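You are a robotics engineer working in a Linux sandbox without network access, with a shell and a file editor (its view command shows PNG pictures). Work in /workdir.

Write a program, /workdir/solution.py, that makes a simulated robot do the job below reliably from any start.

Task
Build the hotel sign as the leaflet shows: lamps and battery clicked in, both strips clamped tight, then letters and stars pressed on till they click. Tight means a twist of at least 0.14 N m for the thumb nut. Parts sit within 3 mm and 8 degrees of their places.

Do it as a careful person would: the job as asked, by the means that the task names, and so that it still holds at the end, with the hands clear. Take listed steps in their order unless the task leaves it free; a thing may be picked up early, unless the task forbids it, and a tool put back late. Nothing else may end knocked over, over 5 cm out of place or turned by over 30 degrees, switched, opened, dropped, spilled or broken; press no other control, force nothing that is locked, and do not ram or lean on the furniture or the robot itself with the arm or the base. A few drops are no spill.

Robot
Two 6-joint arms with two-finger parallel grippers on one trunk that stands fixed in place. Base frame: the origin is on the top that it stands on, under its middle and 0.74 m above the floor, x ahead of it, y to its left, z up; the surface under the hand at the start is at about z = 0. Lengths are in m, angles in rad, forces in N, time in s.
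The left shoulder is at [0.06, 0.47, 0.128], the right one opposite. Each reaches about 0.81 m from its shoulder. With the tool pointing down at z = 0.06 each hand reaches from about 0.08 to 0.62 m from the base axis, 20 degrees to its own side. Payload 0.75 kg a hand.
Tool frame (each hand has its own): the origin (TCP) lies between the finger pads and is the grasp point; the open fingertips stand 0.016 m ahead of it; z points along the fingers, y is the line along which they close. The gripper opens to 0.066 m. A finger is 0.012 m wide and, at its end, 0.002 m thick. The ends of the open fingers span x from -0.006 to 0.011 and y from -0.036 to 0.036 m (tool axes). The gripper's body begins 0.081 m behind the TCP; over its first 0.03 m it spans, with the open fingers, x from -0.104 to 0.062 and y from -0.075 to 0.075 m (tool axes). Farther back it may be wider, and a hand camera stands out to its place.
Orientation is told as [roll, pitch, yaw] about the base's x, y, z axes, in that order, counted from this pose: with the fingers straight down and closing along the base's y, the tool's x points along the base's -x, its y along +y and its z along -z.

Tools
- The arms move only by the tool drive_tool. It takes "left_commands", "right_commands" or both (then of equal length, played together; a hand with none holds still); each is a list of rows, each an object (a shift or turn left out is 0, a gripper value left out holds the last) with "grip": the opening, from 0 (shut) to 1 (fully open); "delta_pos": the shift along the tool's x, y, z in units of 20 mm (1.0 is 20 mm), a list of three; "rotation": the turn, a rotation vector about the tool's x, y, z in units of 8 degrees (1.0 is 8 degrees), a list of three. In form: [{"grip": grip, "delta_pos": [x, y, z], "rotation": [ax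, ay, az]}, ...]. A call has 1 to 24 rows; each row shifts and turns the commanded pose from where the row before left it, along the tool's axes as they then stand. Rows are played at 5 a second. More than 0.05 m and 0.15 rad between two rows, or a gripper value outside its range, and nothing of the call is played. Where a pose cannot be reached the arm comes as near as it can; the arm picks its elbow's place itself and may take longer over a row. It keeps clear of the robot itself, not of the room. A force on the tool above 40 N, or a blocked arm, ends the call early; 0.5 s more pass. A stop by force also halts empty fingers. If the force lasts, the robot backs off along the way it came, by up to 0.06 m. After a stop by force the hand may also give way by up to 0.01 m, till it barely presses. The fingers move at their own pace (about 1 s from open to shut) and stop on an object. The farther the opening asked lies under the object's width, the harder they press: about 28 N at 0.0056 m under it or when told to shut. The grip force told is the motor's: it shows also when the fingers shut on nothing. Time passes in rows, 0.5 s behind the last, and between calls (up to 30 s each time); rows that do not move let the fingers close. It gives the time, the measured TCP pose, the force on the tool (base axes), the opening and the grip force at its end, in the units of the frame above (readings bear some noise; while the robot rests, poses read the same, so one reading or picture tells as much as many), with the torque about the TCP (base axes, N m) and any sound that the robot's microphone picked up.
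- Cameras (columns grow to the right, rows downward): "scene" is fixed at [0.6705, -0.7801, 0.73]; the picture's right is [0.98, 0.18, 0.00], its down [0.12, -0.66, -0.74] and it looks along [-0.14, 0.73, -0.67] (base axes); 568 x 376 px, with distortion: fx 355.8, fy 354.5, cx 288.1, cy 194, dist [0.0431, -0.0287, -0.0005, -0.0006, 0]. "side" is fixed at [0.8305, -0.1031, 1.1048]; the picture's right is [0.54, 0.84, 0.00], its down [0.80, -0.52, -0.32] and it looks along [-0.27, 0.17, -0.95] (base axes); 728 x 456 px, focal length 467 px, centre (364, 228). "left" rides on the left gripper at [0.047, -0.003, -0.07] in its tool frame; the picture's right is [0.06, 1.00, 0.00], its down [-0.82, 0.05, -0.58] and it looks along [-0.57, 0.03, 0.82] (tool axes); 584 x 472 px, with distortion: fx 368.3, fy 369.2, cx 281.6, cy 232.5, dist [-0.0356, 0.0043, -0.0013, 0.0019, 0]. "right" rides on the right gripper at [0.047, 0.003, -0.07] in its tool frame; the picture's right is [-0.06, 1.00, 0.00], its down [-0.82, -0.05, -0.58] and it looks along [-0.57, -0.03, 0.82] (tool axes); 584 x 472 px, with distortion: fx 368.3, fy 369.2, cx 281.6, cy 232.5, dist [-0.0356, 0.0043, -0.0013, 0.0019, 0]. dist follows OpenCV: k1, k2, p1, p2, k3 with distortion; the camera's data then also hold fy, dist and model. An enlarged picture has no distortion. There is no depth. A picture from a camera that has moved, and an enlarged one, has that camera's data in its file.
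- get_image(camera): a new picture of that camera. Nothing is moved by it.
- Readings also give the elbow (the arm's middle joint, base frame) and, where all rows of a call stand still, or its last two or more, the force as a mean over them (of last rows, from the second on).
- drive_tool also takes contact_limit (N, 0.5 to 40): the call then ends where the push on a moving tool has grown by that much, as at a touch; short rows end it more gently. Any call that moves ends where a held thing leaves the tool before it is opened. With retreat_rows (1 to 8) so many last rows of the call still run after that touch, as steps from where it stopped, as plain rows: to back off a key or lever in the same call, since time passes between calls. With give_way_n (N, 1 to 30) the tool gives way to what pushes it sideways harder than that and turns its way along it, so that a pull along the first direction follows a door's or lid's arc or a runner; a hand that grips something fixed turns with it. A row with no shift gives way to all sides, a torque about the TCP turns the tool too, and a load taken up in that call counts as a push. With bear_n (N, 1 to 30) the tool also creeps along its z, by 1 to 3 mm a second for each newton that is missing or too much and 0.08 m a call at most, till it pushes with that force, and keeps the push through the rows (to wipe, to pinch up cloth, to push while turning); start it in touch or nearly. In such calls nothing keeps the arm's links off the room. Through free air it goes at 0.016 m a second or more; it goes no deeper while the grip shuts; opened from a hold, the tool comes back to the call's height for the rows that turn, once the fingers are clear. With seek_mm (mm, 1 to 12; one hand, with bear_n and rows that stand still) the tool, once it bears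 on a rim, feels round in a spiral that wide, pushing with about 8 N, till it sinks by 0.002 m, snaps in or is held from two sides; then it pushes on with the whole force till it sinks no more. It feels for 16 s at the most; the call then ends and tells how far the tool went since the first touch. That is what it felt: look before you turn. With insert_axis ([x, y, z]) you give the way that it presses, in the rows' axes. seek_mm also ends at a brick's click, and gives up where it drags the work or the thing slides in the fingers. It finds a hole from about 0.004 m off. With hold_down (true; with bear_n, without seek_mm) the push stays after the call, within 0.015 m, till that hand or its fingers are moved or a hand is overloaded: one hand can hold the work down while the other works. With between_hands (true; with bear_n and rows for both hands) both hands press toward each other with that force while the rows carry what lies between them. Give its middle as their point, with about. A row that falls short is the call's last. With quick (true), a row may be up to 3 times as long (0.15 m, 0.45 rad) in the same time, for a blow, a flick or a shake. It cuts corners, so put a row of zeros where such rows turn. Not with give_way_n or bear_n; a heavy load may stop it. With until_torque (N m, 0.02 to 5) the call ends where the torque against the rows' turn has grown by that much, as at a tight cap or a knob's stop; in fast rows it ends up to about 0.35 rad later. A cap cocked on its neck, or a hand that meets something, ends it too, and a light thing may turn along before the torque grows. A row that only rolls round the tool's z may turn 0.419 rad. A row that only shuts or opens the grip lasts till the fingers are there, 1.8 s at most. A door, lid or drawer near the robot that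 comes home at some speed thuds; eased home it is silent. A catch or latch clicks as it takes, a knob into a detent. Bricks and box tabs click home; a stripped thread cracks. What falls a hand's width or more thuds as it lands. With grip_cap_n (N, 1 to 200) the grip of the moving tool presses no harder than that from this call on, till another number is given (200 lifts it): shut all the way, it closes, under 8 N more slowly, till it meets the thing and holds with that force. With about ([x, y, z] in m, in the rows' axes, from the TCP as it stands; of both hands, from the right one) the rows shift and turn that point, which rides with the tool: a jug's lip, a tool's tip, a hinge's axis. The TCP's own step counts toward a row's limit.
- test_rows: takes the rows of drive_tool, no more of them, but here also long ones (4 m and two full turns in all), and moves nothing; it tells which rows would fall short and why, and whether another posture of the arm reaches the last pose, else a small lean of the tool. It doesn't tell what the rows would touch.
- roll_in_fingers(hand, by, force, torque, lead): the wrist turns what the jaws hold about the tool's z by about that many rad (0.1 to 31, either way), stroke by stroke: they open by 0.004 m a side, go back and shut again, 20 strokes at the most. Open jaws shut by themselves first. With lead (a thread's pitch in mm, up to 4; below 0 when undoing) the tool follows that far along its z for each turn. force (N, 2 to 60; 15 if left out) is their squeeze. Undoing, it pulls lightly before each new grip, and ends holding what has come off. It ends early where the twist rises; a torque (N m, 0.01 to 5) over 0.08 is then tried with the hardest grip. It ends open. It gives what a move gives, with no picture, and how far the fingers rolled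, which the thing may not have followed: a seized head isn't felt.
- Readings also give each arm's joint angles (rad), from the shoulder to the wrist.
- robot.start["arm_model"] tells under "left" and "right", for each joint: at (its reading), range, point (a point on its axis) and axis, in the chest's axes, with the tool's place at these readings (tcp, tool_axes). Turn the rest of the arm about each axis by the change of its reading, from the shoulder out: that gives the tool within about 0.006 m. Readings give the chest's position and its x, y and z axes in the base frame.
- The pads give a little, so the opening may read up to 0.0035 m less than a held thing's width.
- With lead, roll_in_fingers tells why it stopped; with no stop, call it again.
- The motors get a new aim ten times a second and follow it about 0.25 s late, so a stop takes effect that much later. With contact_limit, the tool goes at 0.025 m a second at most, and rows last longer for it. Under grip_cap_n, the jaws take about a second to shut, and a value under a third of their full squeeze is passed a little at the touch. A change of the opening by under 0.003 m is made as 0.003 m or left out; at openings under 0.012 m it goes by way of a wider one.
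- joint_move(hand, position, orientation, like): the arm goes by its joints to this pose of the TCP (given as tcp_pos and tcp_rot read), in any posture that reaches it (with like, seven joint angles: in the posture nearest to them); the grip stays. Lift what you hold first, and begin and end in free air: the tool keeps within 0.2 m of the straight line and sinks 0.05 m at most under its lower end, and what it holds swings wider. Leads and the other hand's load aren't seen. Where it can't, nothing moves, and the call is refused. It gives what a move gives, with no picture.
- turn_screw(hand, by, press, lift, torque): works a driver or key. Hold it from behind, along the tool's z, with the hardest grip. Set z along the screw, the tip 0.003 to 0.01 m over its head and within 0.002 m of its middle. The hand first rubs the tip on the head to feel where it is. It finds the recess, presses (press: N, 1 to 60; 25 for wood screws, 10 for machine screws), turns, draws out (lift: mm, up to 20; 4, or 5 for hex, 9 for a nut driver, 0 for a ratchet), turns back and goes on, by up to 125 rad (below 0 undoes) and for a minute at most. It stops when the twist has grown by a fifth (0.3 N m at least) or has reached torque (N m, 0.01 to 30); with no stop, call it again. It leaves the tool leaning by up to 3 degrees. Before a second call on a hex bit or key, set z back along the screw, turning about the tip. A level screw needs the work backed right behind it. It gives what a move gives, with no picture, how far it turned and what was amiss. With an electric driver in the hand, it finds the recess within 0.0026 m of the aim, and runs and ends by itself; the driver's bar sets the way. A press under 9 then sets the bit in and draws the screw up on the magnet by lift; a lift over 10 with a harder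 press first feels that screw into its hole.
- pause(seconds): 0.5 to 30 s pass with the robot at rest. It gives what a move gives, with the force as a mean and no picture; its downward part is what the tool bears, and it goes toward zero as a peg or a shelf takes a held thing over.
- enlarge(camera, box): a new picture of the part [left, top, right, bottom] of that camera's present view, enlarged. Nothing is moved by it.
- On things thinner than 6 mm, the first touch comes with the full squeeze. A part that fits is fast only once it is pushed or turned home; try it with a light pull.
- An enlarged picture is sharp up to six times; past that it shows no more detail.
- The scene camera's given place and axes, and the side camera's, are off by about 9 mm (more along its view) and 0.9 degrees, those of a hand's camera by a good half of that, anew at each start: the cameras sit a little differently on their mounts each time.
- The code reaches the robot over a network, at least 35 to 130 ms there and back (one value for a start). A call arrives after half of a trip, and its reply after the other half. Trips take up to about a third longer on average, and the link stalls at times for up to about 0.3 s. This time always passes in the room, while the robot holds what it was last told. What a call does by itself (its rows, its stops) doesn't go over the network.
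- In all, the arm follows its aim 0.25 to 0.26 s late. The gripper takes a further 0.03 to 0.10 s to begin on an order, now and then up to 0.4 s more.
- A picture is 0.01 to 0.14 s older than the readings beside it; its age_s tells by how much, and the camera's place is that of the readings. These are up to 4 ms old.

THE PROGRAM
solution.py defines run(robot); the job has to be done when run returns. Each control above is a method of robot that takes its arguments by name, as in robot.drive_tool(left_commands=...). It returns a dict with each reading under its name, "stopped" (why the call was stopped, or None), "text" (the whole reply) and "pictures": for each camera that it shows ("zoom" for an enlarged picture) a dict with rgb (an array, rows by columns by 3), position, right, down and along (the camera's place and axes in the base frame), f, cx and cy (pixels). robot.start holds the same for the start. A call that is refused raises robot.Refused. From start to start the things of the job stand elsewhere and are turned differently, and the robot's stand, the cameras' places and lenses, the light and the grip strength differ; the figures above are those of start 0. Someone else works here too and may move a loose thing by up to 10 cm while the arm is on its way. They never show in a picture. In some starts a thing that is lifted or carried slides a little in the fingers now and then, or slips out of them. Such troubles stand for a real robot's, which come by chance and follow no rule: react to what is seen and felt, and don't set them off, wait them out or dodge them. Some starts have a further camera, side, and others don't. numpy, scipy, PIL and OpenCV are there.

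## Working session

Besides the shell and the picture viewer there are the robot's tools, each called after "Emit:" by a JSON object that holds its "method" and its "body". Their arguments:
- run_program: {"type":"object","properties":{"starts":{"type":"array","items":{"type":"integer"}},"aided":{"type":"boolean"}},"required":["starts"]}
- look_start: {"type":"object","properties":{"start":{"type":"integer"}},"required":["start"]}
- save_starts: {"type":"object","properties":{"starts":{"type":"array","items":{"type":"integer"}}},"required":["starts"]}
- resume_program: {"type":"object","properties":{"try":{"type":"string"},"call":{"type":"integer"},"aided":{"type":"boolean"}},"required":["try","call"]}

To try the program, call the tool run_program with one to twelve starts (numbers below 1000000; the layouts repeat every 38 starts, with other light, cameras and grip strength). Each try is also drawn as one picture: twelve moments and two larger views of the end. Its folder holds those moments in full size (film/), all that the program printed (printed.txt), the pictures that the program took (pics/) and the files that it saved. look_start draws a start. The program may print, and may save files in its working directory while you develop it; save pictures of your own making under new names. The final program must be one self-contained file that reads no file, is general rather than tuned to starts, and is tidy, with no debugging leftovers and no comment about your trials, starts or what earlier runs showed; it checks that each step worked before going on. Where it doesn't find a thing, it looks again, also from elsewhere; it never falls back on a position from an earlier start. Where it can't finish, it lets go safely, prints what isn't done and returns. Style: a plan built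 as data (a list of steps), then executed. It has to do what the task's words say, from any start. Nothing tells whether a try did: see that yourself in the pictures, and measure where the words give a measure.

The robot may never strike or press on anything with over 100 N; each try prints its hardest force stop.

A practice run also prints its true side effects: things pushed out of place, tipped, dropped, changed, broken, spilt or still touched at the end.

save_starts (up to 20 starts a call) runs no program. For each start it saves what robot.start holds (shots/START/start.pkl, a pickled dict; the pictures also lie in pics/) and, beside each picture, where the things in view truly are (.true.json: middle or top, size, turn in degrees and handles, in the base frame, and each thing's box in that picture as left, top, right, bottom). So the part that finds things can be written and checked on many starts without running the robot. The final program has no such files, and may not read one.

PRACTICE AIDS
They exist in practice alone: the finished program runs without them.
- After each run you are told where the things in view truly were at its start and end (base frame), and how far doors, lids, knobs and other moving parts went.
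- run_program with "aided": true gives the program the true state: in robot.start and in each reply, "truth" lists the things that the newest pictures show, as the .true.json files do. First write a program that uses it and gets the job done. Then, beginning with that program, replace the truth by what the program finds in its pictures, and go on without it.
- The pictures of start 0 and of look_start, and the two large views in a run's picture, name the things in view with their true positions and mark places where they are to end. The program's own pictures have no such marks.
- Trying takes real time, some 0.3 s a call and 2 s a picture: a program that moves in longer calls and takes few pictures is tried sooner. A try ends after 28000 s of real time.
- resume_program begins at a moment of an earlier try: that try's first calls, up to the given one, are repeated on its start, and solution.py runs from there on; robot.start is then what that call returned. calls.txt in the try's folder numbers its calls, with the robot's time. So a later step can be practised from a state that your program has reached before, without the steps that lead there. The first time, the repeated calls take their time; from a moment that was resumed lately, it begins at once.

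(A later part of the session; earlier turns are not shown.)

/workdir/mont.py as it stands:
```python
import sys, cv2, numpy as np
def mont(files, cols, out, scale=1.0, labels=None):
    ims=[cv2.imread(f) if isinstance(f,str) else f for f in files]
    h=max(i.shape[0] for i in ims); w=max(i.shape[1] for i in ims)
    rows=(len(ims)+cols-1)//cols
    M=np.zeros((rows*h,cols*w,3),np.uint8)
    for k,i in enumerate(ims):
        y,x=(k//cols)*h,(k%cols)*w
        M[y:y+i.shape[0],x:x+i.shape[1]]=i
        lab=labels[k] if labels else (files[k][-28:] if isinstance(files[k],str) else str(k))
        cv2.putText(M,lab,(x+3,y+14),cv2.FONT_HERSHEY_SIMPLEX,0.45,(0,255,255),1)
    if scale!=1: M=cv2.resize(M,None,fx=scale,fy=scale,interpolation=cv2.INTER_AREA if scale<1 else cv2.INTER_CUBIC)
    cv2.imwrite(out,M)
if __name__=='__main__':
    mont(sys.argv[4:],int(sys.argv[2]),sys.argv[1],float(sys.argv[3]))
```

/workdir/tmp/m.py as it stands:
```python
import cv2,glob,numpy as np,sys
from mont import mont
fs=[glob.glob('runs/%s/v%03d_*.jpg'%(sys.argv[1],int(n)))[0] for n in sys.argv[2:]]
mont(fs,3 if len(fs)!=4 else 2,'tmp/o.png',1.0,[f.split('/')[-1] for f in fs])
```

```bash
cd /workdir && sed -n 1,75p runs/035_start53/log.txt | cut -c1-200; cat src/j_run.py; cat exp/dbg.py
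```

```text
STEP 0 look round call 0 t 0.0 cpu 1 MB 115
  find {'leaflet': 1} leaflet [ 310 -122   20   95   59]
     l jump #1 t 2.7 tip [371.1 449.2 220.3] dq [ 848 -527  733    0 -219 1145] lag [  3 -31   2  -1  -3   3] F [ 9.2 -0.9  3.7] Mz 0.05 w 65.9 0.1  
     r jump #2 t 4.8 tip [503.1 -82.8 275. ] dq [-251  235 -185  300 -698 1782] lag [ -5  -2 -16   9  -4   4] F [-11.2  -7.4  -5.7] Mz 0.04 w 65.9 0.0  
  find {'case': 1} case [ 547 -188    2    9    2]
   case 0.89 [ 545.9 -182.    -0.     7.7    0.1] err [-0.5 -0.1  0.4  1.2 -0.9  0.4] v001
     r jump #4 t 10.8 tip [ 462.7 -154.5  143.3] dq [   45   215   -91  -317   512 -1733] lag [  2  -5 -12  -4   1  -5] F [-11.8  -9.6  -4.8] Mz -0.03 w 65.9 0.0  
   case 0.89 [ 546.4 -181.5   -0.     8.1    0.1] err [-0.8 -0.2  0.4  1.9 -0.9 -0.4] v002
     r jump #6 t 12.9 tip [ 458.3 -223.4   81.4] dq [ -94 -286  691  -23 -637 -869] lag [ -4 -42   4  -1  -6 -10] F [9.7 7.2 0.5] Mz -0.04 w 65.9 0.0  
   case 0.85 [ 546.3 -181.    -0.     8.     0.1] err [-0.7 -0.1  0.1  1.9 -0.7 -0.3] v003
     r jump #8 t 15.0 tip [ 515.2 -263.3  143.1] dq [-126  237 -602    5  602 -916] lag [ -2  -6 -11   2  -3  -7] F [-13.9  -6.   -4.7] Mz 0.0 w 65.9 0.1  
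   case 0.89 [ 546.1 -181.1   -0.     8.     0. ] err [-0.6 -0.1  0.2  2.  -0.7 -0.1] v004
     r jump #10 t 16.9 tip [ 328.4 -183.6  324.5] dq [ 531 -276 -164 -286  492 -644] lag [  5 -37 -13  -5   7  -7] F [ 0.5  0.1 -5.1] Mz 0.08 w 65.9 0.0  
  find {'leaflet': 1} leaflet [ 313 -124   10   94   60]
     r jump #12 t 19.0 tip [ 511.5 -313.4  336.9] dq [-430   28   -5 -162 -363 -683] lag [ -6  -3 -15  -4  -7 -11] F [-10.6  -6.2  -9.1] Mz -0.05 w 65.9 0.1  
     r jump #14 t 20.5 tip [ 604.8 -187.3  218.2] dq [  -8  287  -45  305 -457 -665] lag [ -3  -5 -15   6  -5  -7] F [-12.2  -5.4  -4.4] Mz -0.01 w 65.9 0.1  
     r jump #16 t 22.0 tip [ 606.5 -407.9  203.1] dq [-325 -236  422 -106 -124  238] lag [ -1 -45   6  -3  -6   4] F [12.9  2.9  2.8] Mz -0.04 w 65.9 0.0  
     r jump #18 t 23.3 tip [ 535.3 -508.6  238.2] dq [-161 -255  241  -44   26  102] lag [ -3 -40   7  -5   2   6] F [10.1  1.6  2.4] Mz 0.14 w 65.9 0.1  
     r jump #20 t 24.8 tip [ 406.3 -389.9  212.7] dq [ 386 -380  495  -79  -70  189] lag [  4 -28   5  -2  -2   2] F [7.2 3.4 4.1] Mz -0.08 w 65.9 0.1  
     r jump #22 t 26.3 tip [ 408.  -152.1  217.9] dq [ 450  366 -405   35    4  -82] lag [  8  -1 -14  -2  -1  -2] F [-5.5 -7.1 -3.6] Mz -0.01 w 65.9 0.1  
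!!! TROUBLE in survey the left hand's camera can't make out the case v005
     r jump #24 t 28.5 tip [ 518.8 -251.7  149.8] dq [-398  560 -720  267  631 1567] lag [ -3  -5 -16   6   4   6] F [-8.4 -4.4 -1.4] Mz 0.0 w 65.9 0.1  
   case 0.90 [ 546.1 -181.3   -0.     8.2    0. ] err [-0.6 -0.1  0.2  2.  -0.7 -0.1] v006
     r jump #26 t 30.8 tip [ 371.8 -449.4  221.2] dq [-410 -754  827   70 -117  608] lag [ -2 -32   6   0  -5   6] F [8.5 1.3 4.5] Mz 0.0 w 65.9 0.1  
     l jump #27 t 33.5 tip [ 21.1 110.1 248.8] dq [-1612   -32   -37     3  -217   -82] lag [ -1 -28 -12  -4  -5   2] F [ 0.5 -2.5 -2. ] Mz -0.01 w 65.9 0.0  
     l jump #28 t 34.6 tip [ 18.2  90.2 148.3] dq [  0 269   0  -3  -5   0] lag [ -1   3 -12  -1   0   2] F [ 1.5  7.5 -2. ] Mz -0.05 w 65.9 0.2  
  find {'board': 2} 
  find {'letter strip': 1, 'star strip': 1} 
  find {'star strip': 1, 'letter strip': 1, 'bar': 2, 'battery': 1, 'nut': 2, 'lamp': 4, 'H': 1, 'O': 1, 'T': 1, 'E': 1, 'L': 1, 'star': 3} 
  shots v007
!!! REFUSED joint_move it found no way there; nothing moved
     l jump #30 t 40.3 tip [ 19.7  85.5 146.5] dq [ -4  30 -33  16  24  28] lag [-134  469 -589  298  394  639] F [ 3.1  8.2 -0.8] Mz 0.11 w 65.9 0.0  
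  find {'board': 2} 
  find {'letter strip': 1, 'star strip': 1} 
  find {'star strip': 1, 'letter strip': 1, 'bar': 2, 'battery': 1, 'nut': 2, 'lamp': 4, 'H': 1, 'O': 1, 'T': 1, 'E': 1, 'L': 1, 'star': 3} 
  shots v008
     l jump #32 t 46.9 tip [36.  70.  86.6] dq [  94   -4  224 -112 -377  370] lag [  3 -23   3  -5  -4   8] F [-0.8 -6.5  2.4] Mz -0.02 w 65.9 0.0  
  find {'board': 2} 
  find {'letter strip': 1, 'star strip': 1} 
  find {'star strip': 1, 'letter strip': 1, 'bar': 2, 'battery': 1, 'nut': 2, 'lamp': 4, 'H': 1, 'O': 1, 'T': 1, 'E': 1, 'L': 1, 'star': 3} 
  shots v009
!!! REFUSED joint_move it found no way there; nothing moved
     l jump #34 t 54.4 tip [36.9 72.  84.9] dq [ 2 -1  7  0 -1 14] lag [-319  350 -683  588  635  662] F [-0.4  1.3 -2.6] Mz 0.04 w 65.9 0.0  
  find {'board': 2} 
  find {'letter strip': 1, 'star strip': 1} 
  find {'star strip': 1, 'letter strip': 1, 'bar': 2, 'battery': 1, 'nut': 2, 'lamp': 4, 'H': 1, 'O': 1, 'T': 1, 'E': 1, 'L': 1, 'star': 3} 
  shots v010
     l jump #36 t 61.9 tip [ 37.   99.4 281.6] dq [   0 -496   -6   -2    5    2] lag [  0 -30   2   2  -5  -2] F [-1.3 -7.1  1.9] Mz 0.06 w 65.9 0.0  
     l jump #37 t 64.4 tip [366.  449.7 225.1] dq [1522  202 -138   96  564 -325] lag [  1   1 -15   1   4  -4] F [-7.2 -0.4 -4.7] Mz -0.04 w 65.9 0.0  
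     r jump #38 t 66.3 tip [ 370.2 -112.6  142.9] dq [  796   540  -452    -2   -99 -1507] lag [  1   0 -19   2   0  -6] F [-6.7 -9.3 -3.5] Mz -0.04 w 65.9 0.0  
  find {'board': 2} 
  find {'letter strip': 1, 'star strip': 1} 
  find {'star strip': 1, 'letter strip': 1, 'bar': 2, 'battery': 1, 'nut': 2, 'lamp': 4, 'H': 1, 'O': 1, 'T': 1, 'E': 1, 'L': 1, 'star': 3} 
  shots v011
     r jump #40 t 74.5 tip [ 372.4 -448.7  220.6] dq [-792 -545  459   -1   87 1508] lag [ -6 -27  -1   3   7   5] F [8.9 1.7 3.2] Mz 0.07 w 65.9 0.1  
     l jump #41 t 76.4 tip [295.3  56.2 152.2] dq [ -777   747  -691  -466   178 -1378] lag [ -4  -3 -16  -6   5  -3] F [-9.2 10.7 -4.4] Mz 0.07 w 65.9 0.1  
  find {'board': 2} 
  find {'letter strip': 1, 'star strip': 1} 
  find {'star strip': 1, 'letter strip': 1, 'bar': 2, 'battery': 1, 'nut': 2, 'lamp': 4, 'H': 1, 'O': 1, 'T': 1, 'E': 1, 'L': 1, 'star': 3} E [416 197   6  19   1] | star [371  64   7 -72  15]
  shots v012
     l jump #43 t 93.7 tip [384.  183.1  71.3] dq [ 197 -153  444  325 -377  265] lag [  5 -46   4   3  -5   8] F [ 9.4 -7.2  0.4] Mz -0.01 w 65.9 0.2  
  confirm E True 0.72 [430.3 184.4   8.3  19.1   0.8] v013
     l jump #45 t 95.2 tip [341.4  54.2  84.7] dq [-253  174 -341  -16   92 -265] lag [ -3   1 -25  -3  12  -3] F [-8.1 10.7 -2.6] Mz 0.02 w 65.9 0.1  
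  confirm star True 0.73 [372.6  56.4   5.3 -72.4  12.7] v014
     l jump #47 t 97.2 tip [234.2 191.1 128.3] dq [ -66 -596  728  100 -117  441] lag [ -1 -34   4   0  -1   9] F [ 6.1 -7.8  0.1] Mz 0.02 w 65.9 0.1  
     l jump #49 t 99.0 tip [401.6 166.5  87.5] dq [ 323  431 -461 -103   19 -419] lag [  3  -1 -16  -2   4  -7] F [-9.1  7.5 -2.3] Mz -0.02 w 65.9 0.0  
  confirm E True 0.69 [433.7 183.8   7.4  19.3   0.8] v015
     l jump #51 t 100.5 tip [346.3  38.9  83.1] dq [-264  190 -305   -6   72 -284] lag [ -1  -4 -17  -7   3  -4] F [-7.6 10.8 -2.7] Mz 0.0 w 65.9 0.1  
  confirm star True 0.71 [370.4  56.3   4.5 -72.2  14.6] v016
  find {'board': 2} board [525 218   0   8   3]
  find {'letter strip': 1, 'star strip': 1} 
  find {'star strip': 1, 'letter strip': 1, 'bar': 2, 'battery': 1, 'nut': 2, 'lamp': 4, 'H': 1, 'O': 1, 'T': 1, 'L': 1, 'star': 2} lamp [340 208   0 128   3] | star [393  65   7 144  11] | lamp [ 405
  shots v017
     l jump #53 t 118.0 tip [437.3 207.6 214.6] dq [ 348  -61 -332   67  553  803] lag [  4 -47 -15  -1   5   9] F [-0.7 -0.2 -5.1] Mz 0.05 w 65.9 0.1  
  confirm board False 0.47 [525.2 217.9   0.2   7.9   2.5] v018


# ---------------------------------------------------------------- the plan

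Step = namedtuple("Step", "title skill arguments")


def make_plan():
    def places(kind, z, *xys):
        return [(kind, flat(x * MM, y * MM, z * MM)) for x, y in xys]

    lamps, battery = places("lamp", FLOOR, *LAMP_PLACES), places("battery", FLOOR, BATTERY_PLACE)
    strips = places("letter strip", RIM, (0, -ROW)) + places("star strip", RIM, (0, ROW))
    bars = places("bar", RIM + STRIP, (-END, 0), (END, 0))
    nuts = places("nut", RIM + STRIP + BAR, (-END, 0), (END, 0))
    letters = [job for letter, x in LETTER_X.items() for job in places(letter, RIM + STRIP, (x, -ROW))]
    stars = places("star", RIM + STRIP, *((x, ROW) for x in STAR_X))
    return [
        Step("look round", Builder.look_round, ()),
        Step("set the case within reach", Builder.bring, (lamps, battery + strips + bars + nuts, letters + stars)),
        *(Step("click in a lamp", Builder.click, job) for job in lamps),
        Step("set the case within reach", Builder.bring, (battery + strips + bars + nuts, letters + stars)),
        *(Step("click in the battery", Builder.click, job) for job in battery),
        *(Step(f"lay on the {job[0]}", Builder.lay, job) for job in strips),
        *(Step("lay on a clamp bar", Builder.lay, job) for job in bars),
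        *(step for job in nuts for step in (Step("put on a thumb nut", Builder.lay, job),
                                            Step("tighten that nut", Builder.tighten, job))),
        Step("set the case within reach", Builder.bring, (letters + stars,)),
        *(Step(f"press on the {job[0]}", Builder.click, job) for job in letters + stars),
        Step("take the hands away", Builder.clear, ()),
    ]


def perform(builder, step, tries=10):
    """Do a step, with a fresh look and a new try after each trouble; tells whether it got done."""
    trouble, shunned = None, []
    for _ in range(tries):
        try:
            if trouble:
                builder.recover()
            if isinstance(trouble, OutOfReach):
                shunned.append(builder.case.pose)
                builder.bring([step.arguments] * 3, shunned=shunned)
            step.skill(builder, *step.arguments)
            return True
        except (Trouble, builder.robot.Refused) as error:
            trouble = error
            print(f"{step.title}: {error}")
    return False


def run(robot):
    builder, plan = Builder(robot), make_plan()
    for k, step in enumerate(plan):
        if not perform(builder, step):
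            print("Not done:", "; ".join(s.title for s in plan[k:-1]))
            perform(builder, Step("let go", Builder.recover, ()), 2)
            perform(builder, plan[-1], 2)
            return
    print("The sign is built.")


import time, pickle, resource
_LOG=open('log.txt','w',buffering=1)
np.set_printoptions(precision=1,suppress=True,linewidth=220)
def log(*a): print(*a,file=_LOG)
def six(d): return np.r_[d[:3]/MM,d[3:]/DEG]
def p4(T): return np.r_[T[:3,3]/MM,yaw_of(T)/DEG,tilt_of(T)/DEG]
def ints(a): return np.round(a).astype(int)
def lean_of(T): return round(math.acos(np.clip(-T[2,2],-1,1))/DEG*(1 if T[2,0]>=0 else -1))
_CALLS=[0]; _DEPTH=[0]
def _note(s,tag,r,q0):
    n=s.name
    extra=[(k,v) for k,v in r.items() if not k.startswith(('left','right','chest','time','text','stopped','pictures','truth','stops so'))]
    log('    ',n[0],tag,'#%d'%_CALLS[0],'t',r['time'],'tip',s.tip*1000,'dq',ints((s.q-q0)*1000),'lag',ints((s.aim-s.q)*1000),'F',s.force,'Mz',r[n+'_moment'][2],'w %.1f'%(s.width*1000),r[n+'_gripper_force'],r['stopped'] or '',extra or '')
def _wrap(name):
    f=getattr(Hand,name)
    def g(s,*a,**k):
        q0=s.q; _DEPTH[0]+=1
        try: r=f(s,*a,**k)
        finally: _DEPTH[0]-=1
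        if not _DEPTH[0]: _note(s,name,s.reply,q0)
        return r
    setattr(Hand,name,g)
for _n in ('jump','play','glide','inch','bear','roll','grip','sink','rub'): _wrap(_n)
_N=[0]; _LAST=[]
def shot(v,items,tag,keep=False):
    im=np.clip(v.rgb,0,255).astype(np.uint8)[:,:,::-1].copy()
    free=v.free; v.free=getattr(v,'free0',free)
    _N[0]+=1
    pickle.dump(dict(png=cv2.imencode('.png',im)[1],f=v.f,c=v.c,free=cv2.imencode('.png',v.free)[1],camera=v.camera,poses=[T for _,T in items],built=_B[0].world.built if _B else []),open(f'v{_N[0]:03d}_{tag}.pkl','wb'))
    for shape,T in items:
        _,uv,n,col,w,J=v.edges(shape,T)
        if not len(uv): continue
        gap,clear=v.match(uv,n,col,2)
        for p,g,c in zip(uv,gap,clear):
            x,y=p.round().astype(int)
            cv2.rectangle(im,(x,y),(x,y),(0,255,0) if abs(g)<1 and c>0.4 else (255,0,255),-1)
    v.free=free
    cv2.imwrite(f'v{_N[0]:03d}_{tag}.jpg',im,[1,90]); return 'v%03d'%_N[0]
def dump(sc,name='world.pkl'):
    pickle.dump(dict(things=[(t.kind,t.pose,t.shape is TRAY) for t in sc.world.things],state=sc.calibration.state),open(name,'wb'))
def after(cls,name):
    def deco(h):
        f=getattr(cls,name)
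        def g(s,*a,**k):
            try: r=f(s,*a,**k)
            except Trouble as e:
                if not hasattr(e,'seen'):
                    e.seen=1; log('!!! TROUBLE in',name,e,shot(_LAST[0],[(t.shape,t.pose) for t in _B[0].world.things],'trouble') if _LAST else '')
                raise
            h(s,r,*a,**k); return r
        setattr(cls,name,g)
    return deco
_B=[]; _FIT=[]
@after(Hand,'look')
def _(s,v): _LAST[:]=[v]; v.free0=v.free.copy()
@after(View,'track')
def _(s,f,*a,**k): _FIT[:]=[f]
@after(World,'settle')
def _(s,f,*a,**k): _FIT[:]=[f]
@after(World,'find')
def _(s,out,views,wanted,*a,**k):
    if any(n>0 for n in wanted.values()): log('  find',{k:n for k,n in wanted.items() if n>0},' | '.join('%s %s'%(o.kind,ints(p4(o.pose))) for o in out))
@after(Scout,'find_all')
def _(s,r,views,*a,**k): log('  shots',*[shot(v,[(t.shape,t.pose) for t in s.world.things],'survey') for v in views])
_CS=['']
@after(Scout,'see_case')
def _(s,T,h,v,*a,**k):
    _CS[0]='case %.2f %s'%(_FIT[0].support,None if T is None else p4(T))
    if T is None or not h.load and k.get('anew',True): log('  ',_CS[0],'err',h.error/DEG,shot(v,[(s.case.shape,s.case.pose if T is None else T)],'case'))
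@after(Scout,'confirm')
def _(s,r,thing): log('  confirm',thing.kind,r,'%.2f'%_FIT[0].support,p4(thing.pose),shot(_LAST[0],[(thing.shape,thing.pose)],'confirm'))
@after(Scout,'survey')
def _(s,r): dump(s)
@after(Planner,'route')
def _(s,r,thing,seat): log('  route',thing.kind,ints(p4(thing.pose)),r[0] and (r[0].name,'lean',lean_of(r[1]),'open',round(r[2]*1000),'tip',ints(apply(inv(thing.pose)@r[1],TIP)*1000).tolist(),'elbow %.2f'%r[0].ik(r[1])[2]))
@after(Planner,'onward')
def _(s,r,hand,thing,holds,*a):
    if len(holds)==1: log('  onward %.1f'%r[0],r[2] is not None and (ints(p4(r[2])).tolist(),'SEAT' if r[3] is not None else 'REST','lean',lean_of(r[2]@holds[0]),'elbow %.2f'%hand.ik(r[2]@holds[0])[2]),'tip',apply(holds[0],TIP)*1000,'firm',firmness(thing.kind,holds))
@after(Planner,'case_drag')
def _(s,r,*a): log('  DRAG',ints(p4(s.case.pose)),r and ('->',ints(p4(r[3][-1])).tolist(),r[0].name,ints(apply(r[1],TIP)*1000).tolist(),'lean',lean_of(r[1]),len(r[3])))
@after(Builder,'see_thing')
def _(s,r,hand,thing): log('  thing %.2f'%_FIT[0].support,p4(thing.pose),'change',six(r),shot(_LAST[0],[(thing.shape,thing.pose)],'thing'))
@after(Builder,'see_load')
def _(s,v,hand,doubt=None):
    if doubt is not None: log('  load %.2f'%hand.support,'K',hand.hold[:3,3]*1000,shot(v,[(hand.load.shape,hand.load.pose)],'load'))
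@after(Builder,'sight')
def _(s,T,hand,seat,anew=False):
    P=hand.pose@hand.hold
    log('  sight %.2f rel'%hand.support,six(offset(T,P)),'K',hand.hold[:3,3]*1000,_CS[0],shot(_LAST[0],[(hand.load.shape,P),(s.case.shape,T@inv(seat))],'sight'))
@after(Builder,'see_nut')
def _(s,r,hand,*a): log('  nut height %.1f'%(r[1]*1000),'miss',(r[0]-apply(hand.pose,SPINDLE))*1000,_CS[0],shot(_LAST[0],[(s.case.shape,s.case.pose)],'nut'))
@after(Builder,'keep')
def _(s,r,thing,seat): log('  KEPT',thing.kind,p4(seat),shot(_LAST[0],[(s.case.shape,s.case.pose)],'kept'))
@after(Builder,'see_laid')
def _(s,T,hand,thing,*a): log('  laid rel',six(offset(T,thing.pose)),_CS[0],shot(_LAST[0],[(thing.shape,thing.pose)],'laid'))
for _n in ('thumb','pick','put','fetch','enter','click','lay','tighten','bring','drag','recover'): after(Builder,_n)(lambda *a,**k:None)
class _Counted:
    def __init__(s,r): s.r=r; s.start=r.start; s.Refused=r.Refused
    def __getattr__(s,n):
        f=getattr(s.r,n)
        def g(*a,**k):
            try: out=f(*a,**k)
            except s.Refused as e: log('!!! REFUSED',n,e); raise
            _CALLS[0]+=1; return out
        return g
def _save(b,k):
    r=b.robot; rel=b.world.reliefs; b.world.reliefs={}; b.robot=None
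    for h in b.hands: h.robot=None
    st=dict(things=[(t.kind,t.pose,t.shape is TRAY,t.misses) for t in b.world.things],built=b.world.built,expected=b.expected,cal=(b.calibration.state,b.calibration.doubt,[b.calibration.last[h] for h in b.hands]),
        hands=[{k:v for k,v in h.__dict__.items() if k not in('reply','error')} for h in b.hands],step=k,calls=_CALLS[0])
    pickle.dump(st,open(f'step{k:02d}.pkl','wb')); b.robot=r; b.world.reliefs=rel
    for h in b.hands: h.robot=r
def _restore(robot,f):
    st=pickle.load(open(f,'rb')); b=Builder.__new__(Builder); b.robot=robot; b.world=World(); b.scene=np.zeros(3); b.failed=[]; b.trying=[]; b.deeper=Counter(); b.expected=st['expected']
    for k,T,tr,m in st['things']:
        t=Thing(k,T); t.misses=m; b.world.things.append(t)
        if tr: t.shape=TRAY
    b.world.build(st['built']); hs=[]
    for d in st['hands']:
        h=Hand.__new__(Hand); h.__dict__.update(d); h.robot=robot; h.reply=dict(stopped=None); hs.append(h)
    b.hands=b.left,b.right=tuple(hs); c=b.calibration=Calibration(b.hands); c.state[:]=st['cal'][0]; c.doubt=st['cal'][1]; c.known=True; c.last=dict(zip(hs,st['cal'][2]))
    b.ease={h:Ease(h,b.world.of('leaflet')) for h in b.hands}
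    _CALLS[0]=st['calls']; return b,st['step']
RESUME=None; STOP=99; TRIES=8
def run(robot):
    robot=_Counted(robot); plan=make_plan()
    b,k0=_restore(robot,RESUME) if RESUME else (Builder(robot),0)
    _B[:]=[b]
    for k,step in list(enumerate(plan))[k0:STOP]:
        if k: _save(b,k)
        log('STEP',k,step.title,'call',_CALLS[0],'t',max(h.reply.get('time',0) for h in b.hands),'cpu %.0f MB %.0f'%(time.process_time(),resource.getrusage(resource.RUSAGE_SELF).ru_maxrss/1024))
        if not perform(b,step,TRIES): print('FAILED at',k,step.title); log('FAILED'); return
    log('DONE'); print('DONE')
```

```bash
cd /workdir && python3 tmp/m.py 035_start53 1 4 5 6 && ls runs/035_start53 | head -30
```

```text
calls.txt
film
film.png
log.txt
pics
printed.txt
solution.py
v001_case.jpg
v001_case.pkl
v002_case.jpg
v002_case.pkl
v003_case.jpg
v003_case.pkl
v004_case.jpg
v004_case.pkl
v005_trouble.jpg
v005_trouble.pkl
v006_case.jpg
v006_case.pkl
v007_survey.jpg
v007_survey.pkl
v008_survey.jpg
v008_survey.pkl
v009_survey.jpg
v009_survey.pkl
v010_survey.jpg
v010_survey.pkl
v011_survey.jpg
v011_survey.pkl
v012_survey.jpg
```

```bash
cd /workdir && cat src/i_build.py
```

```text
# ---------------------------------------------------------------- handling the parts

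# How far above its seat a part first meets its pegs, how far it is lowered from there, and below
# which height it is surely on them (mm).
ENTRY = {"lamp": (6.4, 4, 3.7), "battery": (6.4, 4, 3.7), "letter strip": (13, 7, 8), "star strip": (13, 7, 8),
         "bar": (20, 7, 6), "nut": (10.3, 8, 7.2), "star": (6.7, 4, 4.3), **dict.fromkeys(OUTLINES, (7, 4, 4.3))}
THUMB = {"O": [(-12, 0), (12, 0)], "E": [(-12, 0)], "L": [(-10, -2), (-2, -13), (-12, 5), (3, -15)]}
FEELING = np.vstack([np.zeros((3, 2)), ring(0, 0, 1.2, 6)[[0, 3, 1, 4, 2, 5]], np.zeros(2)]) * MM
SCRUB = stack(np.linspace(-0.02, 0.02, 48), 0.024 * np.sin(np.arange(1, 49) * TURN / 6)).reshape(4, 12, 2)
PAD = frame(p=UP * 3.5 * MM - TIP)
STILL = spread((0.5, 0.3, 0.5), (0.5, 1, 0.5))
SLID = spread((3, 1.2, 3), (2, 7, 2.5))
NEAR = spread((1.5, 1.5, 1.5), (0.5, 0.5, 0.6))
SPINDLE = TIP - (0.5 * MM, 0, 0)
SNUG, TIGHT = 0.17, 0.27


class Builder(Planner):
    """The skills. Each checks its result and raises Trouble if that isn't as it should be."""

    def __init__(self, robot):
        super().__init__(robot)
        self.scene, self.trying, self.deeper = np.zeros(3), [], Counter()

    # seeing from near by

    def see_thing(self, hand, thing):
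        before = thing.pose
        if not self.world.verify([hand.look()], thing):
            raise Trouble(f"the {thing.kind} isn't where it was")
        return offset(before, thing.pose)

    def see_stance(self, thing):
        """From above, a thing on its side looks alike whichever side that is; so look at its face."""
        hand, face, world = self.nearer(thing.middle), thing.pose[:3, 2], self.world
        x, y, _ = face * np.sign(face @ (thing.middle - hand.shoulder))
        for view in self.peek(hand, thing.middle, 0.17, 45 * DEG, math.atan2(y, x)):
            fit = view.track(SHAPES[thing.kind], thing.pose, spread(3, 2))
            ways = rz(math.atan2(face[0], -face[1]) + np.array([[0], [math.pi]])) @ stances_of(thing.kind)
            for R in ways.reshape(-1, 3, 3) if abs(face[2]) < 0.5 and thing.kind in SOCKETS else ():
                other = view.track(SHAPES[thing.kind], world.stood(thing, R), spread(5, 3))
                fit = other if other.support > fit.support + 0.05 else fit
            thing.pose = world.facing(view, thing.kind, fit)

    def check_load(self, hand):
        if hand.width < hand.held - 3 * MM:
            raise Trouble(f"the {hand.load.kind} has slipped")

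    def see_load(self, hand, doubt=STILL):
        """Find how the part lies in the fingers; gives the picture with that part blanked out."""
        self.check_load(hand)
        view, load = hand.look(), hand.load
        fit = view.track(load.shape, hand.pose @ hand.hold, carry(doubt, PAD @ hand.hold))
        if fit.support < max(0.55, hand.support - 0.1):
            slid = view.track(load.shape, hand.pose @ hand.hold, carry(doubt + 2 * SLID, PAD @ hand.hold), 5)
            fit = slid if slid.support > fit.support + 0.08 else fit
        if fit.support < 0.4:
            raise Trouble(f"the {load.kind} can't be made out in the fingers")
        hand.hold, hand.support, load.pose = inv(hand.pose) @ fit.pose, fit.support, fit.pose
        view.hide(load.hull(view))
        return view

    def see_seat(self, hand, view, kind, seat, anew=False):
        """The frame of a seat, from the case and, for what goes on a strip, from that strip."""
        case = self.see_case(hand, view, NEAR * (4 if anew else 1), anew=anew)
        if case is None:
            raise Trouble("the case can't be made out")
        base = "star strip" if kind == "star" else "letter strip" if kind in OUTLINES else None
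        if base:
            for other, place in self.world.built:
                if place[2, 3] > (RIM + 2) * MM:
                    view.hide(Thing(other, case @ place).hull(view))
            place = dict(self.world.built)[base]
            fit = view.fit(SHAPES[base], case @ place, spread((0.7, 0.7, 0.3), (0.1, 0.1, 0.2)), (4, 3, 2))
            case = fit.pose @ flat(0, -np.sign(place[1, 3]) * ROW * MM, -RIM * MM)
        return case @ seat

    def sight(self, hand, seat, anew=False):
        target = self.see_seat(hand, self.see_load(hand), hand.load.kind, seat, anew)
        hand.load.pose = hand.pose @ hand.hold
        return target

    # taking and putting down

    def come_down(self, hand, T, opening):
        hand.glide(T, grip=opening, step=0.015)
        for _ in range(3):
            miss = apply(T, TIP) - hand.tip
            if hand.q[2] < STRETCHED:
                miss[2] = min(miss[2], 0)
            if hand.reply["stopped"] or norm(miss[:2]) < 1.3 * MM and abs(miss[2]) < 2 * MM:
                break
            hand.inch(hand.tip, miss)
        if hand.reply["stopped"] or hand.tip[2] > apply(T, TIP)[2] + 5 * MM:
            raise Trouble("the fingers met something on their way down")

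    def pick(self, thing, seat):
        """Take a thing in the way that suits its seat best, and give the hand that has it."""
        self.scene, sure = thing.middle, False
        for k in range(6):
            if tilt_of(thing.pose) > TOPPLED and not sure:
                sure = True
                self.see_stance(thing)
            hand, T, opening = self.route(thing, seat)
            if not hand:
                if k:
                    raise OutOfReach(f"no way is seen to bring the {thing.kind} to its place")
                if not self.confirm(thing):
                    raise Trouble(f"the {thing.kind} isn't where it seemed to be")
                continue
            grip, self.trying = inv(thing.pose) @ T, [T]
            self.travel(hand, hovering(T, thing.middle))
            hand.spread()
            change = self.see_thing(hand, thing)
            if norm(change[:3]) < 8 * MM and norm(change[3:]) < (6 + 3 * k) * DEG:
                hand.glide(above(thing.pose @ grip, 0.028))
                T, before = thing.pose @ grip, thing.middle
                change = self.see_thing(hand, thing)
                if norm(change[:2]) < 3.5 * MM and norm(change[3:]) < 30 * DEG:
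                    break
        else:
            raise Trouble(f"the {thing.kind} doesn't lie as it seemed to")
        T = thing.pose @ grip if norm(change[3:]) < 5 * DEG else shifted(T, thing.middle - before)
        if opening < hand.width - 0.01:
            hand.grip(opening)
        self.come_down(hand, above(T, -self.deeper[thing.kind]), opening)
        hand.load, hand.hold, hand.support, thing.origin = thing, inv(hand.pose) @ thing.pose, 0.0, thing.pose
        hand.grip(0)
        hand.held = max(hand.width, 8 * MM, min(g[4] for g in GRIPS[thing.kind]) * MM / 2)
        self.check_load(hand)
        self.rise(hand, 0.11 if thing.kind in RAILED[:2] else CLEAR)
        askew = not np.isfinite(firmness(thing.kind, grip[None])[0])
        self.see_load(hand, SLID + askew * spread(1, (8, 4, 15)))
        shallow = (apply(thing.origin @ inv(hand.hold), TIP) - apply(T, TIP))[2]
        self.deeper[thing.kind] = np.clip(self.deeper[thing.kind] + 0.7 * (shallow - 0.7 * MM), 0, 3.5 * MM)
        self.trying = []
        return hand

    def let_go(self, hand):
        """Open the fingers as far as there is room for, and draw the hand back."""
        thing, hand.load = hand.load, None
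        openings = np.minimum(hand.width + np.array([16, 12, 8, 5]) * MM, OPEN)
        over, _ = self.world.relief(thing).gaps(hand, np.tile(above(hand.pose, 2 * MM), (4, 1, 1)), openings)
        hand.grip(openings[np.argmax(np.r_[over[1][:3] >= 0, True])])
        if thing:
            thing.pose = hand.pose @ hand.hold
        self.rise(hand)

    def put(self, hand, pose):
        thing, T = hand.load, pose @ inv(hand.hold)
        self.travel(hand, above(T, CLEAR))
        self.check_load(hand)
        self.scene = pose[:3, 3]
        if self.on_case(pose[:3, 3]):
            view, place = hand.look(), inv(self.case.pose) @ T
            view.hide(Thing(thing.kind, hand.pose @ hand.hold).hull(view))
            case = self.see_case(hand, view, NEAR * 4)
            T = T if case is None else case @ place
        hand.glide(above(T, 0.03), above(T, 0.012))
        miss = apply(above(T, 0.012), TIP) - hand.tip
        if norm(miss[:2]) > 1.5 * MM:
            hand.inch(hand.tip, miss)
        hand.glide(above(T, -MM), step=0.004)
        self.let_go(hand)
        self.world.drop(thing)

    def fetch(self, kind, seat):
        """Get a part of this kind into a hand that can set it in; gives that hand and the seat as
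        turned to suit it. On the way the part may be put down and taken anew."""
        if not self.world.of(kind):
            self.hunt(kind, self.home(kind), 41, True)
        if not self.world.of(kind):
            raise Trouble(f"no {kind} is to be found")
        thing = min(self.world.of(kind), key=lambda t: (
            not self.on_case(t.middle), t.misses, min(ease.grip(t.middle) for ease in self.ease.values())))
        thing.misses += 1
        for _ in range(7 if tilt_of(thing.pose) > TOPPLED else 4):
            hand = self.pick(thing, self.case.pose @ seat)
            _, _, pose, turn = self.onward(hand, thing, inv(hand.hold)[None], np.array([hand.width]), np.zeros(1),
                                           self.case.pose @ seat, 1.0)
            if turn is not None:
                return hand, seat @ turn
            if pose is None:
                raise Trouble(f"the {kind} lies badly in the fingers")
            self.failed.append(thing.origin @ inv(hand.hold))
            self.put(hand, pose)
        raise OutOfReach(f"the {kind} doesn't get into a hand that reaches its place")

    # setting in

    def heights(self, thing, target):
        """How far the lowest and the highest corner of a part's underside are over its seat."""
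        x, y = every(*np.array([thing.shape.low, thing.shape.high]).T * 0.7)
        z = apply(inv(target) @ thing.pose, stack(x, y, 0.0))[:, 2]
        return z.min(), z.max()

    def clearance(self, thing, target):
        return self.heights(thing, target)[0] - ENTRY[thing.kind][0] * MM

    def aim(self, hand, seat, target, aside):
        """Bring the part to where it comes down square on its pegs as the shoulder sinks; gives the
        seat's frame as seen then."""
        thing = hand.load
        for _ in range(6):
            middle, free = thing.pose[:3, 3], self.clearance(thing, target)
            arc, wanted = hand.levers(middle)[:3, 1], free if 1.5 * MM < free < 9 * MM else 5 * MM
            miss = np.r_[(apply(target, np.r_[aside, 0]) - middle + wanted * arc / arc[2])[:2], wanted - free]
            turn = -yaw_of(inv(target) @ thing.pose) * (thing.kind != "nut")
            if norm(miss) + abs(turn) * norm(thing.shape.high) * 0.7 < 0.65 * MM:
                break
            hand.inch(middle, miss, turn)
            target = self.sight(hand, seat)
        return target

    def enter(self, hand, seat):
        """Thread the held part onto its pegs, pressing if it is one that clicks."""
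        thing, bias = hand.load, np.zeros(2)
        top, depth, down = np.array(ENTRY[thing.kind]) * MM
        self.travel(hand, above(self.case.pose @ seat @ inv(hand.hold), CLEAR))
        self.scene = apply(self.case.pose, seat[:3, 3])
        target = self.sight(hand, seat, anew=True)
        for attempt, feeling in enumerate(FEELING):
            askew = tilt_of(inv(target) @ thing.pose) > 3 * DEG or np.ptp(self.heights(thing, target)) > 4 * MM
            for height in (top + 0.02, top + 0.007) if askew or not attempt else ():
                T = above(target @ inv(hand.hold), height)
                if not np.isfinite(hand.strain(T)):
                    raise Trouble(f"the place of the {thing.kind} is no longer within reach")
                hand.glide(T, step=0.015)
                target = self.sight(hand, seat)
            if not np.isfinite(firmness(thing.kind, inv(hand.hold)[None], 3)[0]):
                raise Trouble(f"the {thing.kind} has slid in the fingers")
            aside = bias + feeling
            target = self.aim(hand, seat, target, aside)
            hand.sink(thing.pose[:3, 3], self.heights(thing, target)[1] - top + depth)
            target = self.sight(hand, seat)
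            stands = self.heights(thing, target)[1]
            if stands > top - 2 * MM and (thing.kind == "nut" or thing.kind == "bar" and attempt):
                self.scrub(hand, target)
                target = self.sight(hand, seat)
                if thing.kind == "nut" and self.heights(thing, target)[1] < stands - 3 * MM:
                    return
            if thing.kind not in LAID:
                square = norm((inv(target) @ thing.pose)[:2, 3] - aside) < 1.6 * MM
                most = min(26 + 3 * attempt, 37) if thing.kind in ("lamp", "battery") else 26
                self.press_held(hand, target, most if square else 13)
                if "snap" in hand.heard:
                    return
            elif self.heights(thing, target)[1] < top - 2 * MM:
                height = max(down - 6 * MM, sticking_out(inv(hand.hold)[None])[0] - MM)
                hand.glide(above(target @ inv(hand.hold), height), step=0.005)
            target = self.sight(hand, seat)
            if self.heights(thing, target)[1] < down:
                return
            bias = self.misjudged(hand, target)
            hand.sink(thing.pose[:3, 3], self.clearance(thing, target) - 5 * MM)
            target = self.sight(hand, seat)
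        raise Trouble(f"the {thing.kind} doesn't go on")

    def scrub(self, hand, target):
        """Rub a part that stands on top of its peg to and fro over it, lane by lane, till it drops on."""
        middle = hand.load.pose[:3, 3]
        wrist = hand.q[3:5] + np.linalg.solve(hand.levers(middle)[:2, 3:5], (target[:3, 3] - middle)[:2])
        for lanes in SCRUB:
            if hand.rub(wrist + lanes)["stopped"] or (hand.pose @ hand.hold)[2, 3] < middle[2] - 2 * MM:
                break
        hand.sink(middle, 4 * MM)

    def misjudged(self, hand, target):
        """A part that stands level on top of its pegs is at a known height. If it is seen at another, its
        distance from the camera is misjudged, and so it is seen this far beside its true place."""
        seen = inv(target) @ hand.load.pose
        ray = seen[:3, 3] - (inv(target) @ hand.pose @ hand.mount)[:3, 3]
        error = np.clip(seen[2, 3] - ENTRY[hand.load.kind][0] * MM, -1.5 * MM, 3 * MM)
        return error * ray[:2] / ray[2] * (tilt_of(seen) < 4 * DEG)

    def press(self, hand, point, forces, stuck=lambda force: False):
        """Push a point of the tool down, harder and harder till the click, and keep the tool from tipping."""
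        upright, extra, firmer = hand.pose[:3, :3], np.zeros(3), np.zeros(3)
        for force in forces:
            if "snap" in hand.heard or hand.reply["stopped"] or stuck(force):
                break
            tipped = rlog(upright @ hand.pose[:3, :3].T)
            firmer += 0.5 * tipped
            hand.bear(apply(hand.pose, point), UP * force + extra, tipped + firmer)
            extra += 0.6 * (UP * force - hand.force)
        hand.bear(apply(hand.pose, point), UP * 4, rlog(upright @ hand.pose[:3, :3].T) * ("snap" not in hand.heard))

    def press_held(self, hand, target, most):
        """Press the held part down, with more than this force only if it has begun to go onto its pegs."""
        def stuck(force):
            hand.load.pose = hand.pose @ hand.hold
            return force > most and self.heights(hand.load, target)[1] > ENTRY[hand.load.kind][2] * MM

        self.press(hand, TIP, (13, 20, 26, 32, 37), stuck)

    def thumb(self, hand, thing, seat, spot, most):
        """Press on the top of a part that is on its pegs, with the lower edge of the shut fingertips."""
        target = self.see_laid(hand, thing, seat, 5.5 * MM)
        R, spot = (target @ inv(hand.hold))[:3, :3], np.r_[np.array(spot) * MM, thing.shape.top]
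        edge = TIP + (np.clip(-R[2, 0] / (6 * DEG), -1, 1) * 5 * MM, 0, 0)
        hand.glide(frame(R, apply(thing.pose, spot) + UP * 0.02 - R @ edge), grip=32 * MM)
        self.see_laid(hand, thing, seat, 5.5 * MM)
        hand.grip(0)
        hand.glide(frame(R, apply(thing.pose, spot) + UP * 5 * MM - R @ edge), step=0.008)
        for _ in range(4):
            point = apply(hand.pose, edge)
            miss = apply(thing.pose, spot) + UP * 2 * MM - point
            if norm(miss * (1, 1, 0.5)) < 1.2 * MM:
                break
            hand.inch(point, miss)
        self.press(hand, edge, (13, 22, 30, most))
        self.rise(hand)

    def keep(self, thing, seat):
        self.world.things.remove(thing)
        self.expected[thing.kind] -= 1
        self.world.build(self.world.built + [(thing.kind, seat)])

    # the steps

    def see_laid(self, hand, thing, seat, most):
        """Check that a part that was let go lies at most this high over its seat; gives the seat's frame."""
        if hand.width < 30 * MM or thing.kind in LAID:
            hand.spread()
        view, loose = hand.look(), spread((1, 1, 3), (1, 1, 0.5))
        fit = view.track(thing.shape, self.case.pose @ above(seat, max(most - 4 * MM, 0)), NEAR + loose)
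        thing.pose = fit.pose
        view.hide(thing.hull(view))
        camera, target = view.camera, self.see_seat(hand, view, thing.kind, seat)
        thing.pose = view.camera @ inv(camera) @ fit.pose
        aside = norm((inv(target) @ thing.pose)[:2, 3])
        if fit.support < 0.5 or aside > 2.5 * MM or self.heights(thing, target)[1] > most:
            raise Trouble(f"the {thing.kind} hasn't come down on its seat")
        return target

    def click(self, kind, seat):
        hand, seat = self.fetch(kind, seat)
        thing, hand.heard = hand.load, ""
        self.enter(hand, seat)
        self.let_go(hand)
        for spot, most in zip(THUMB.get(kind, [(0, 0)]) * 4, (42, 48, 54, 60)):
            if "snap" not in hand.heard:
                self.thumb(hand, thing, seat, spot, most)
        if "snap" not in hand.heard:
            self.see_laid(hand, thing, seat, 1.3 * MM)
            print(f"The {kind} is down on its seat, but no click was heard.")
        self.keep(thing, seat)

    def lay(self, kind, seat):
        hand, seat = self.fetch(kind, seat)
        thing = hand.load
        self.enter(hand, seat)
        self.let_go(hand)
        off = inv(self.see_laid(hand, thing, seat, (8 if kind == "nut" else 4.5) * MM)) @ thing.pose
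        self.keep(thing, seat @ (flat(0, 0, off[2, 3]) if kind == "nut" else level(off, 0)))

    def see_nut(self, hand, seat):
        """Where the fingertips should be to turn the nut, and how high the nut stands over its seat."""
        view, (_, last) = hand.look(), self.world.built[-1]
        nut = Thing("nut", self.case.pose @ last)
        nut.pose = view.track(nut.shape, nut.pose, NEAR + spread((0.5, 0.5, 1.5), 0)).pose
        view.hide(nut.hull(view))
        camera, target = view.camera, self.see_seat(hand, view, "nut", seat)
        height = (inv(target) @ view.camera @ inv(camera) @ nut.pose)[2, 3]
        self.world.build(self.world.built[:-1] + [("nut", above(seat, max(height, 0)))])
        return target[:3, 3] + UP * NUT_GRIP, height

    def tighten(self, kind, seat):
        relief = self.world.relief()
        hand = min(self.hands, key=lambda h: self.spindle(h, self.case.pose @ seat, relief)[1])
        q, cost = self.spindle(hand, self.case.pose @ seat, relief)
        if not np.isfinite(cost):
            raise OutOfReach("no hand can turn the nut where it is")
        self.scene = apply(self.case.pose, seat[:3, 3])
        (first, last), upright = q[[0, -1], 5] - hand.error[5], hand.fk(q[0])
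        self.travel(hand, above(upright, 0.06))
        hand.spread()
        self.see_seat(hand, hand.look(), "case", np.eye(4), anew=True)
        for height in (0.025, 0.002):
            goal, R = self.see_nut(hand, seat)[0], upright[:3, :3]
            hand.glide(frame(R, goal + UP * height - R @ SPINDLE), grip=32 * MM, step=0.015)
        for _ in range(math.ceil(70 / (last - first))):
            for _ in range(3):
                goal, height = self.see_nut(hand, seat)
                point = apply(hand.pose, SPINDLE)
                if norm((goal - point) * (1, 1, 0.55)) < 1.4 * MM:
                    break
                hand.inch(point, goal - point)
            hand.grip(0)
            torque = self.twist(hand, last)
            hand.grip(32 * MM)
            if torque > TIGHT:
                self.rise(hand)
                if height > 2.5 * MM:
                    raise Trouble("the nut is stiff but not down")
                print(f"The thumb nut is tight; the wrist read a twist of {torque:.2f} N m.")
                return self.world.build(self.world.built[:-1] + [(kind, seat)])
            for _ in range(3):
                if hand.tip[2] < goal[2] - 3.5 * MM:
                    hand.inch(hand.tip, UP * (goal[2] - hand.tip[2]))
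            hand.roll(first, SPINDLE)
        raise Trouble("the nut doesn't come tight")

    def check_nut(self, hand):
        if abs(hand.width - 21 * MM) > 3 * MM:
            raise Trouble("the fingers have no hold of the nut")

    def twist(self, hand, last):
        """Turn the nut till the wrist is at its end or it is tight; gives the twist that was reached."""
        self.check_nut(hand)
        hand.roll(last, SPINDLE, until_torque=SNUG)
        for _ in range(20):
            self.check_nut(hand)
            if hand.torque > TIGHT or hand.q[5] > last - 0.1:
                break
            hand.roll(hand.q[5] + 0.2, SPINDLE)
        torque = hand.torque
        if torque > 0.1:
            hand.roll(hand.q[5], SPINDLE)
        return torque

    def bring(self, jobs, *later, shunned=()):
        """Drag the case to where the hands reach the places of these parts with ease."""
        for k in range(8):
            drag = self.case_drag(jobs, list(later), shunned, 0.5 + 0.5 * k)
            if not drag:
                return
            self.drag(*drag)

    def drag(self, hand, hold, width, path):
        start, opening = self.case.pose, min(width + 12 * MM, OPEN)
        self.scene = start[:3, 3]
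        self.travel(hand, above(start @ hold, CLEAR))
        hand.spread()
        case = self.see_seat(hand, hand.look(), "case", np.eye(4), anew=True)
        if apart(start, case) > 0.015:
            return
        hand.glide(above(case @ hold, 0.028), grip=opening)
        self.come_down(hand, self.see_seat(hand, hand.look(), "case", np.eye(4)) @ hold, opening)
        hold = inv(self.case.pose) @ hand.pose
        hand.grip(0)
        behind = np.zeros(3)
        for part in np.array_split(path, math.ceil(len(path) / 5)) + [path[-1:]]:
            if abs(hand.width - width) > 5 * MM or hand.reply["stopped"] or apart(self.case.pose, path[-1]) < 4 * MM:
                break
            hand.glide(*shifted(part @ hold, behind + UP * 1.5 * MM), step=0.016)
            behind += (apply(part[-1] @ hold, TIP) - hand.tip) * (1, 1, 0)
            self.case.pose = level(hand.pose @ inv(hold), 0)
            self.see_case(hand, hand.look(), spread((2, 2, 1), (0.3, 0.3, 4)), 100, anew=False)
            if apart(self.case.pose, part[-1]) > 0.025:
                break
        hand.grip(min(hand.width + 12 * MM, OPEN))
        self.rise(hand)
        self.look_at_case(hand)

    def look_at_case(self, first):
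        for hand in sorted(self.hands, key=lambda h: h is not first):
            for slant in (25, 40, 10):
                for view in self.peek(hand, self.case.pose[:3, 3], 0.25, slant * DEG):
                    if self.see_case(hand, view, spread((5, 5, 1), (0.3, 0.3, 5)), 20) is not None:
                        return
        raise Trouble("the case can't be made out")

    def clear(self):
        for hand in self.hands:
            self.park(hand)

    # after trouble

    def set_aside(self, hand):
        """Put down what a hand holds: on a free spot, where it came from, or else right below the hand."""
        thing = hand.load
        hand.grip(0)
        if hand.width > 3 * MM:
            hand.held = hand.width
            self.rise(hand)
            relief = self.world.relief(thing)
            _, _, pose, _ = self.onward(hand, thing, inv(hand.hold)[None], np.array([hand.width]), np.zeros(1), None)
            for pose in [pose] * (pose is not None) + [thing.origin]:
                free = (relief.height(apply(pose, thing.shape.point), 1) < pose[2, 3] + 5 * MM).all()
                if free and np.isfinite(relief.cost(hand, above(pose, 3 * MM) @ inv(hand.hold), hand.width)):
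                    return self.put(hand, pose)
            P = np.vstack([apply(hand.pose @ hand.hold, thing.shape.point), hand.tip])
            hand.glide(shifted(hand.pose, -UP * (P[:, 2] - relief.height(P, 1)).min()), step=0.008)
        self.scene = hand.tip
        self.let_go(hand)
        self.world.things.remove(thing)

    def recover(self):
        """Empty the hands and look again at the case and at the place where things went wrong."""
        self.failed, self.trying = self.failed + self.trying, []
        for hand in self.hands:
            if hand.load:
                self.set_aside(hand)
            elif hand.tip[2] < CLEAR - 0.01:
                self.let_go(hand)
        if not self.world.of("case"):
            return
        self.look_at_case(self.nearer(self.case.middle))
        for distance, slant in ((0.27, 27), (0.22, 5), (0.22, 40)):
            self.seek(self.scene * (1, 1, 0), distance, slant * DEG, True)
            if not any(n > 0 for kind, n in self.missing().items() if kind not in FURNITURE):
                return
        for kind in self.expected:
            if kind not in FURNITURE:
                self.hunt(kind, self.scene, 6, True)
```

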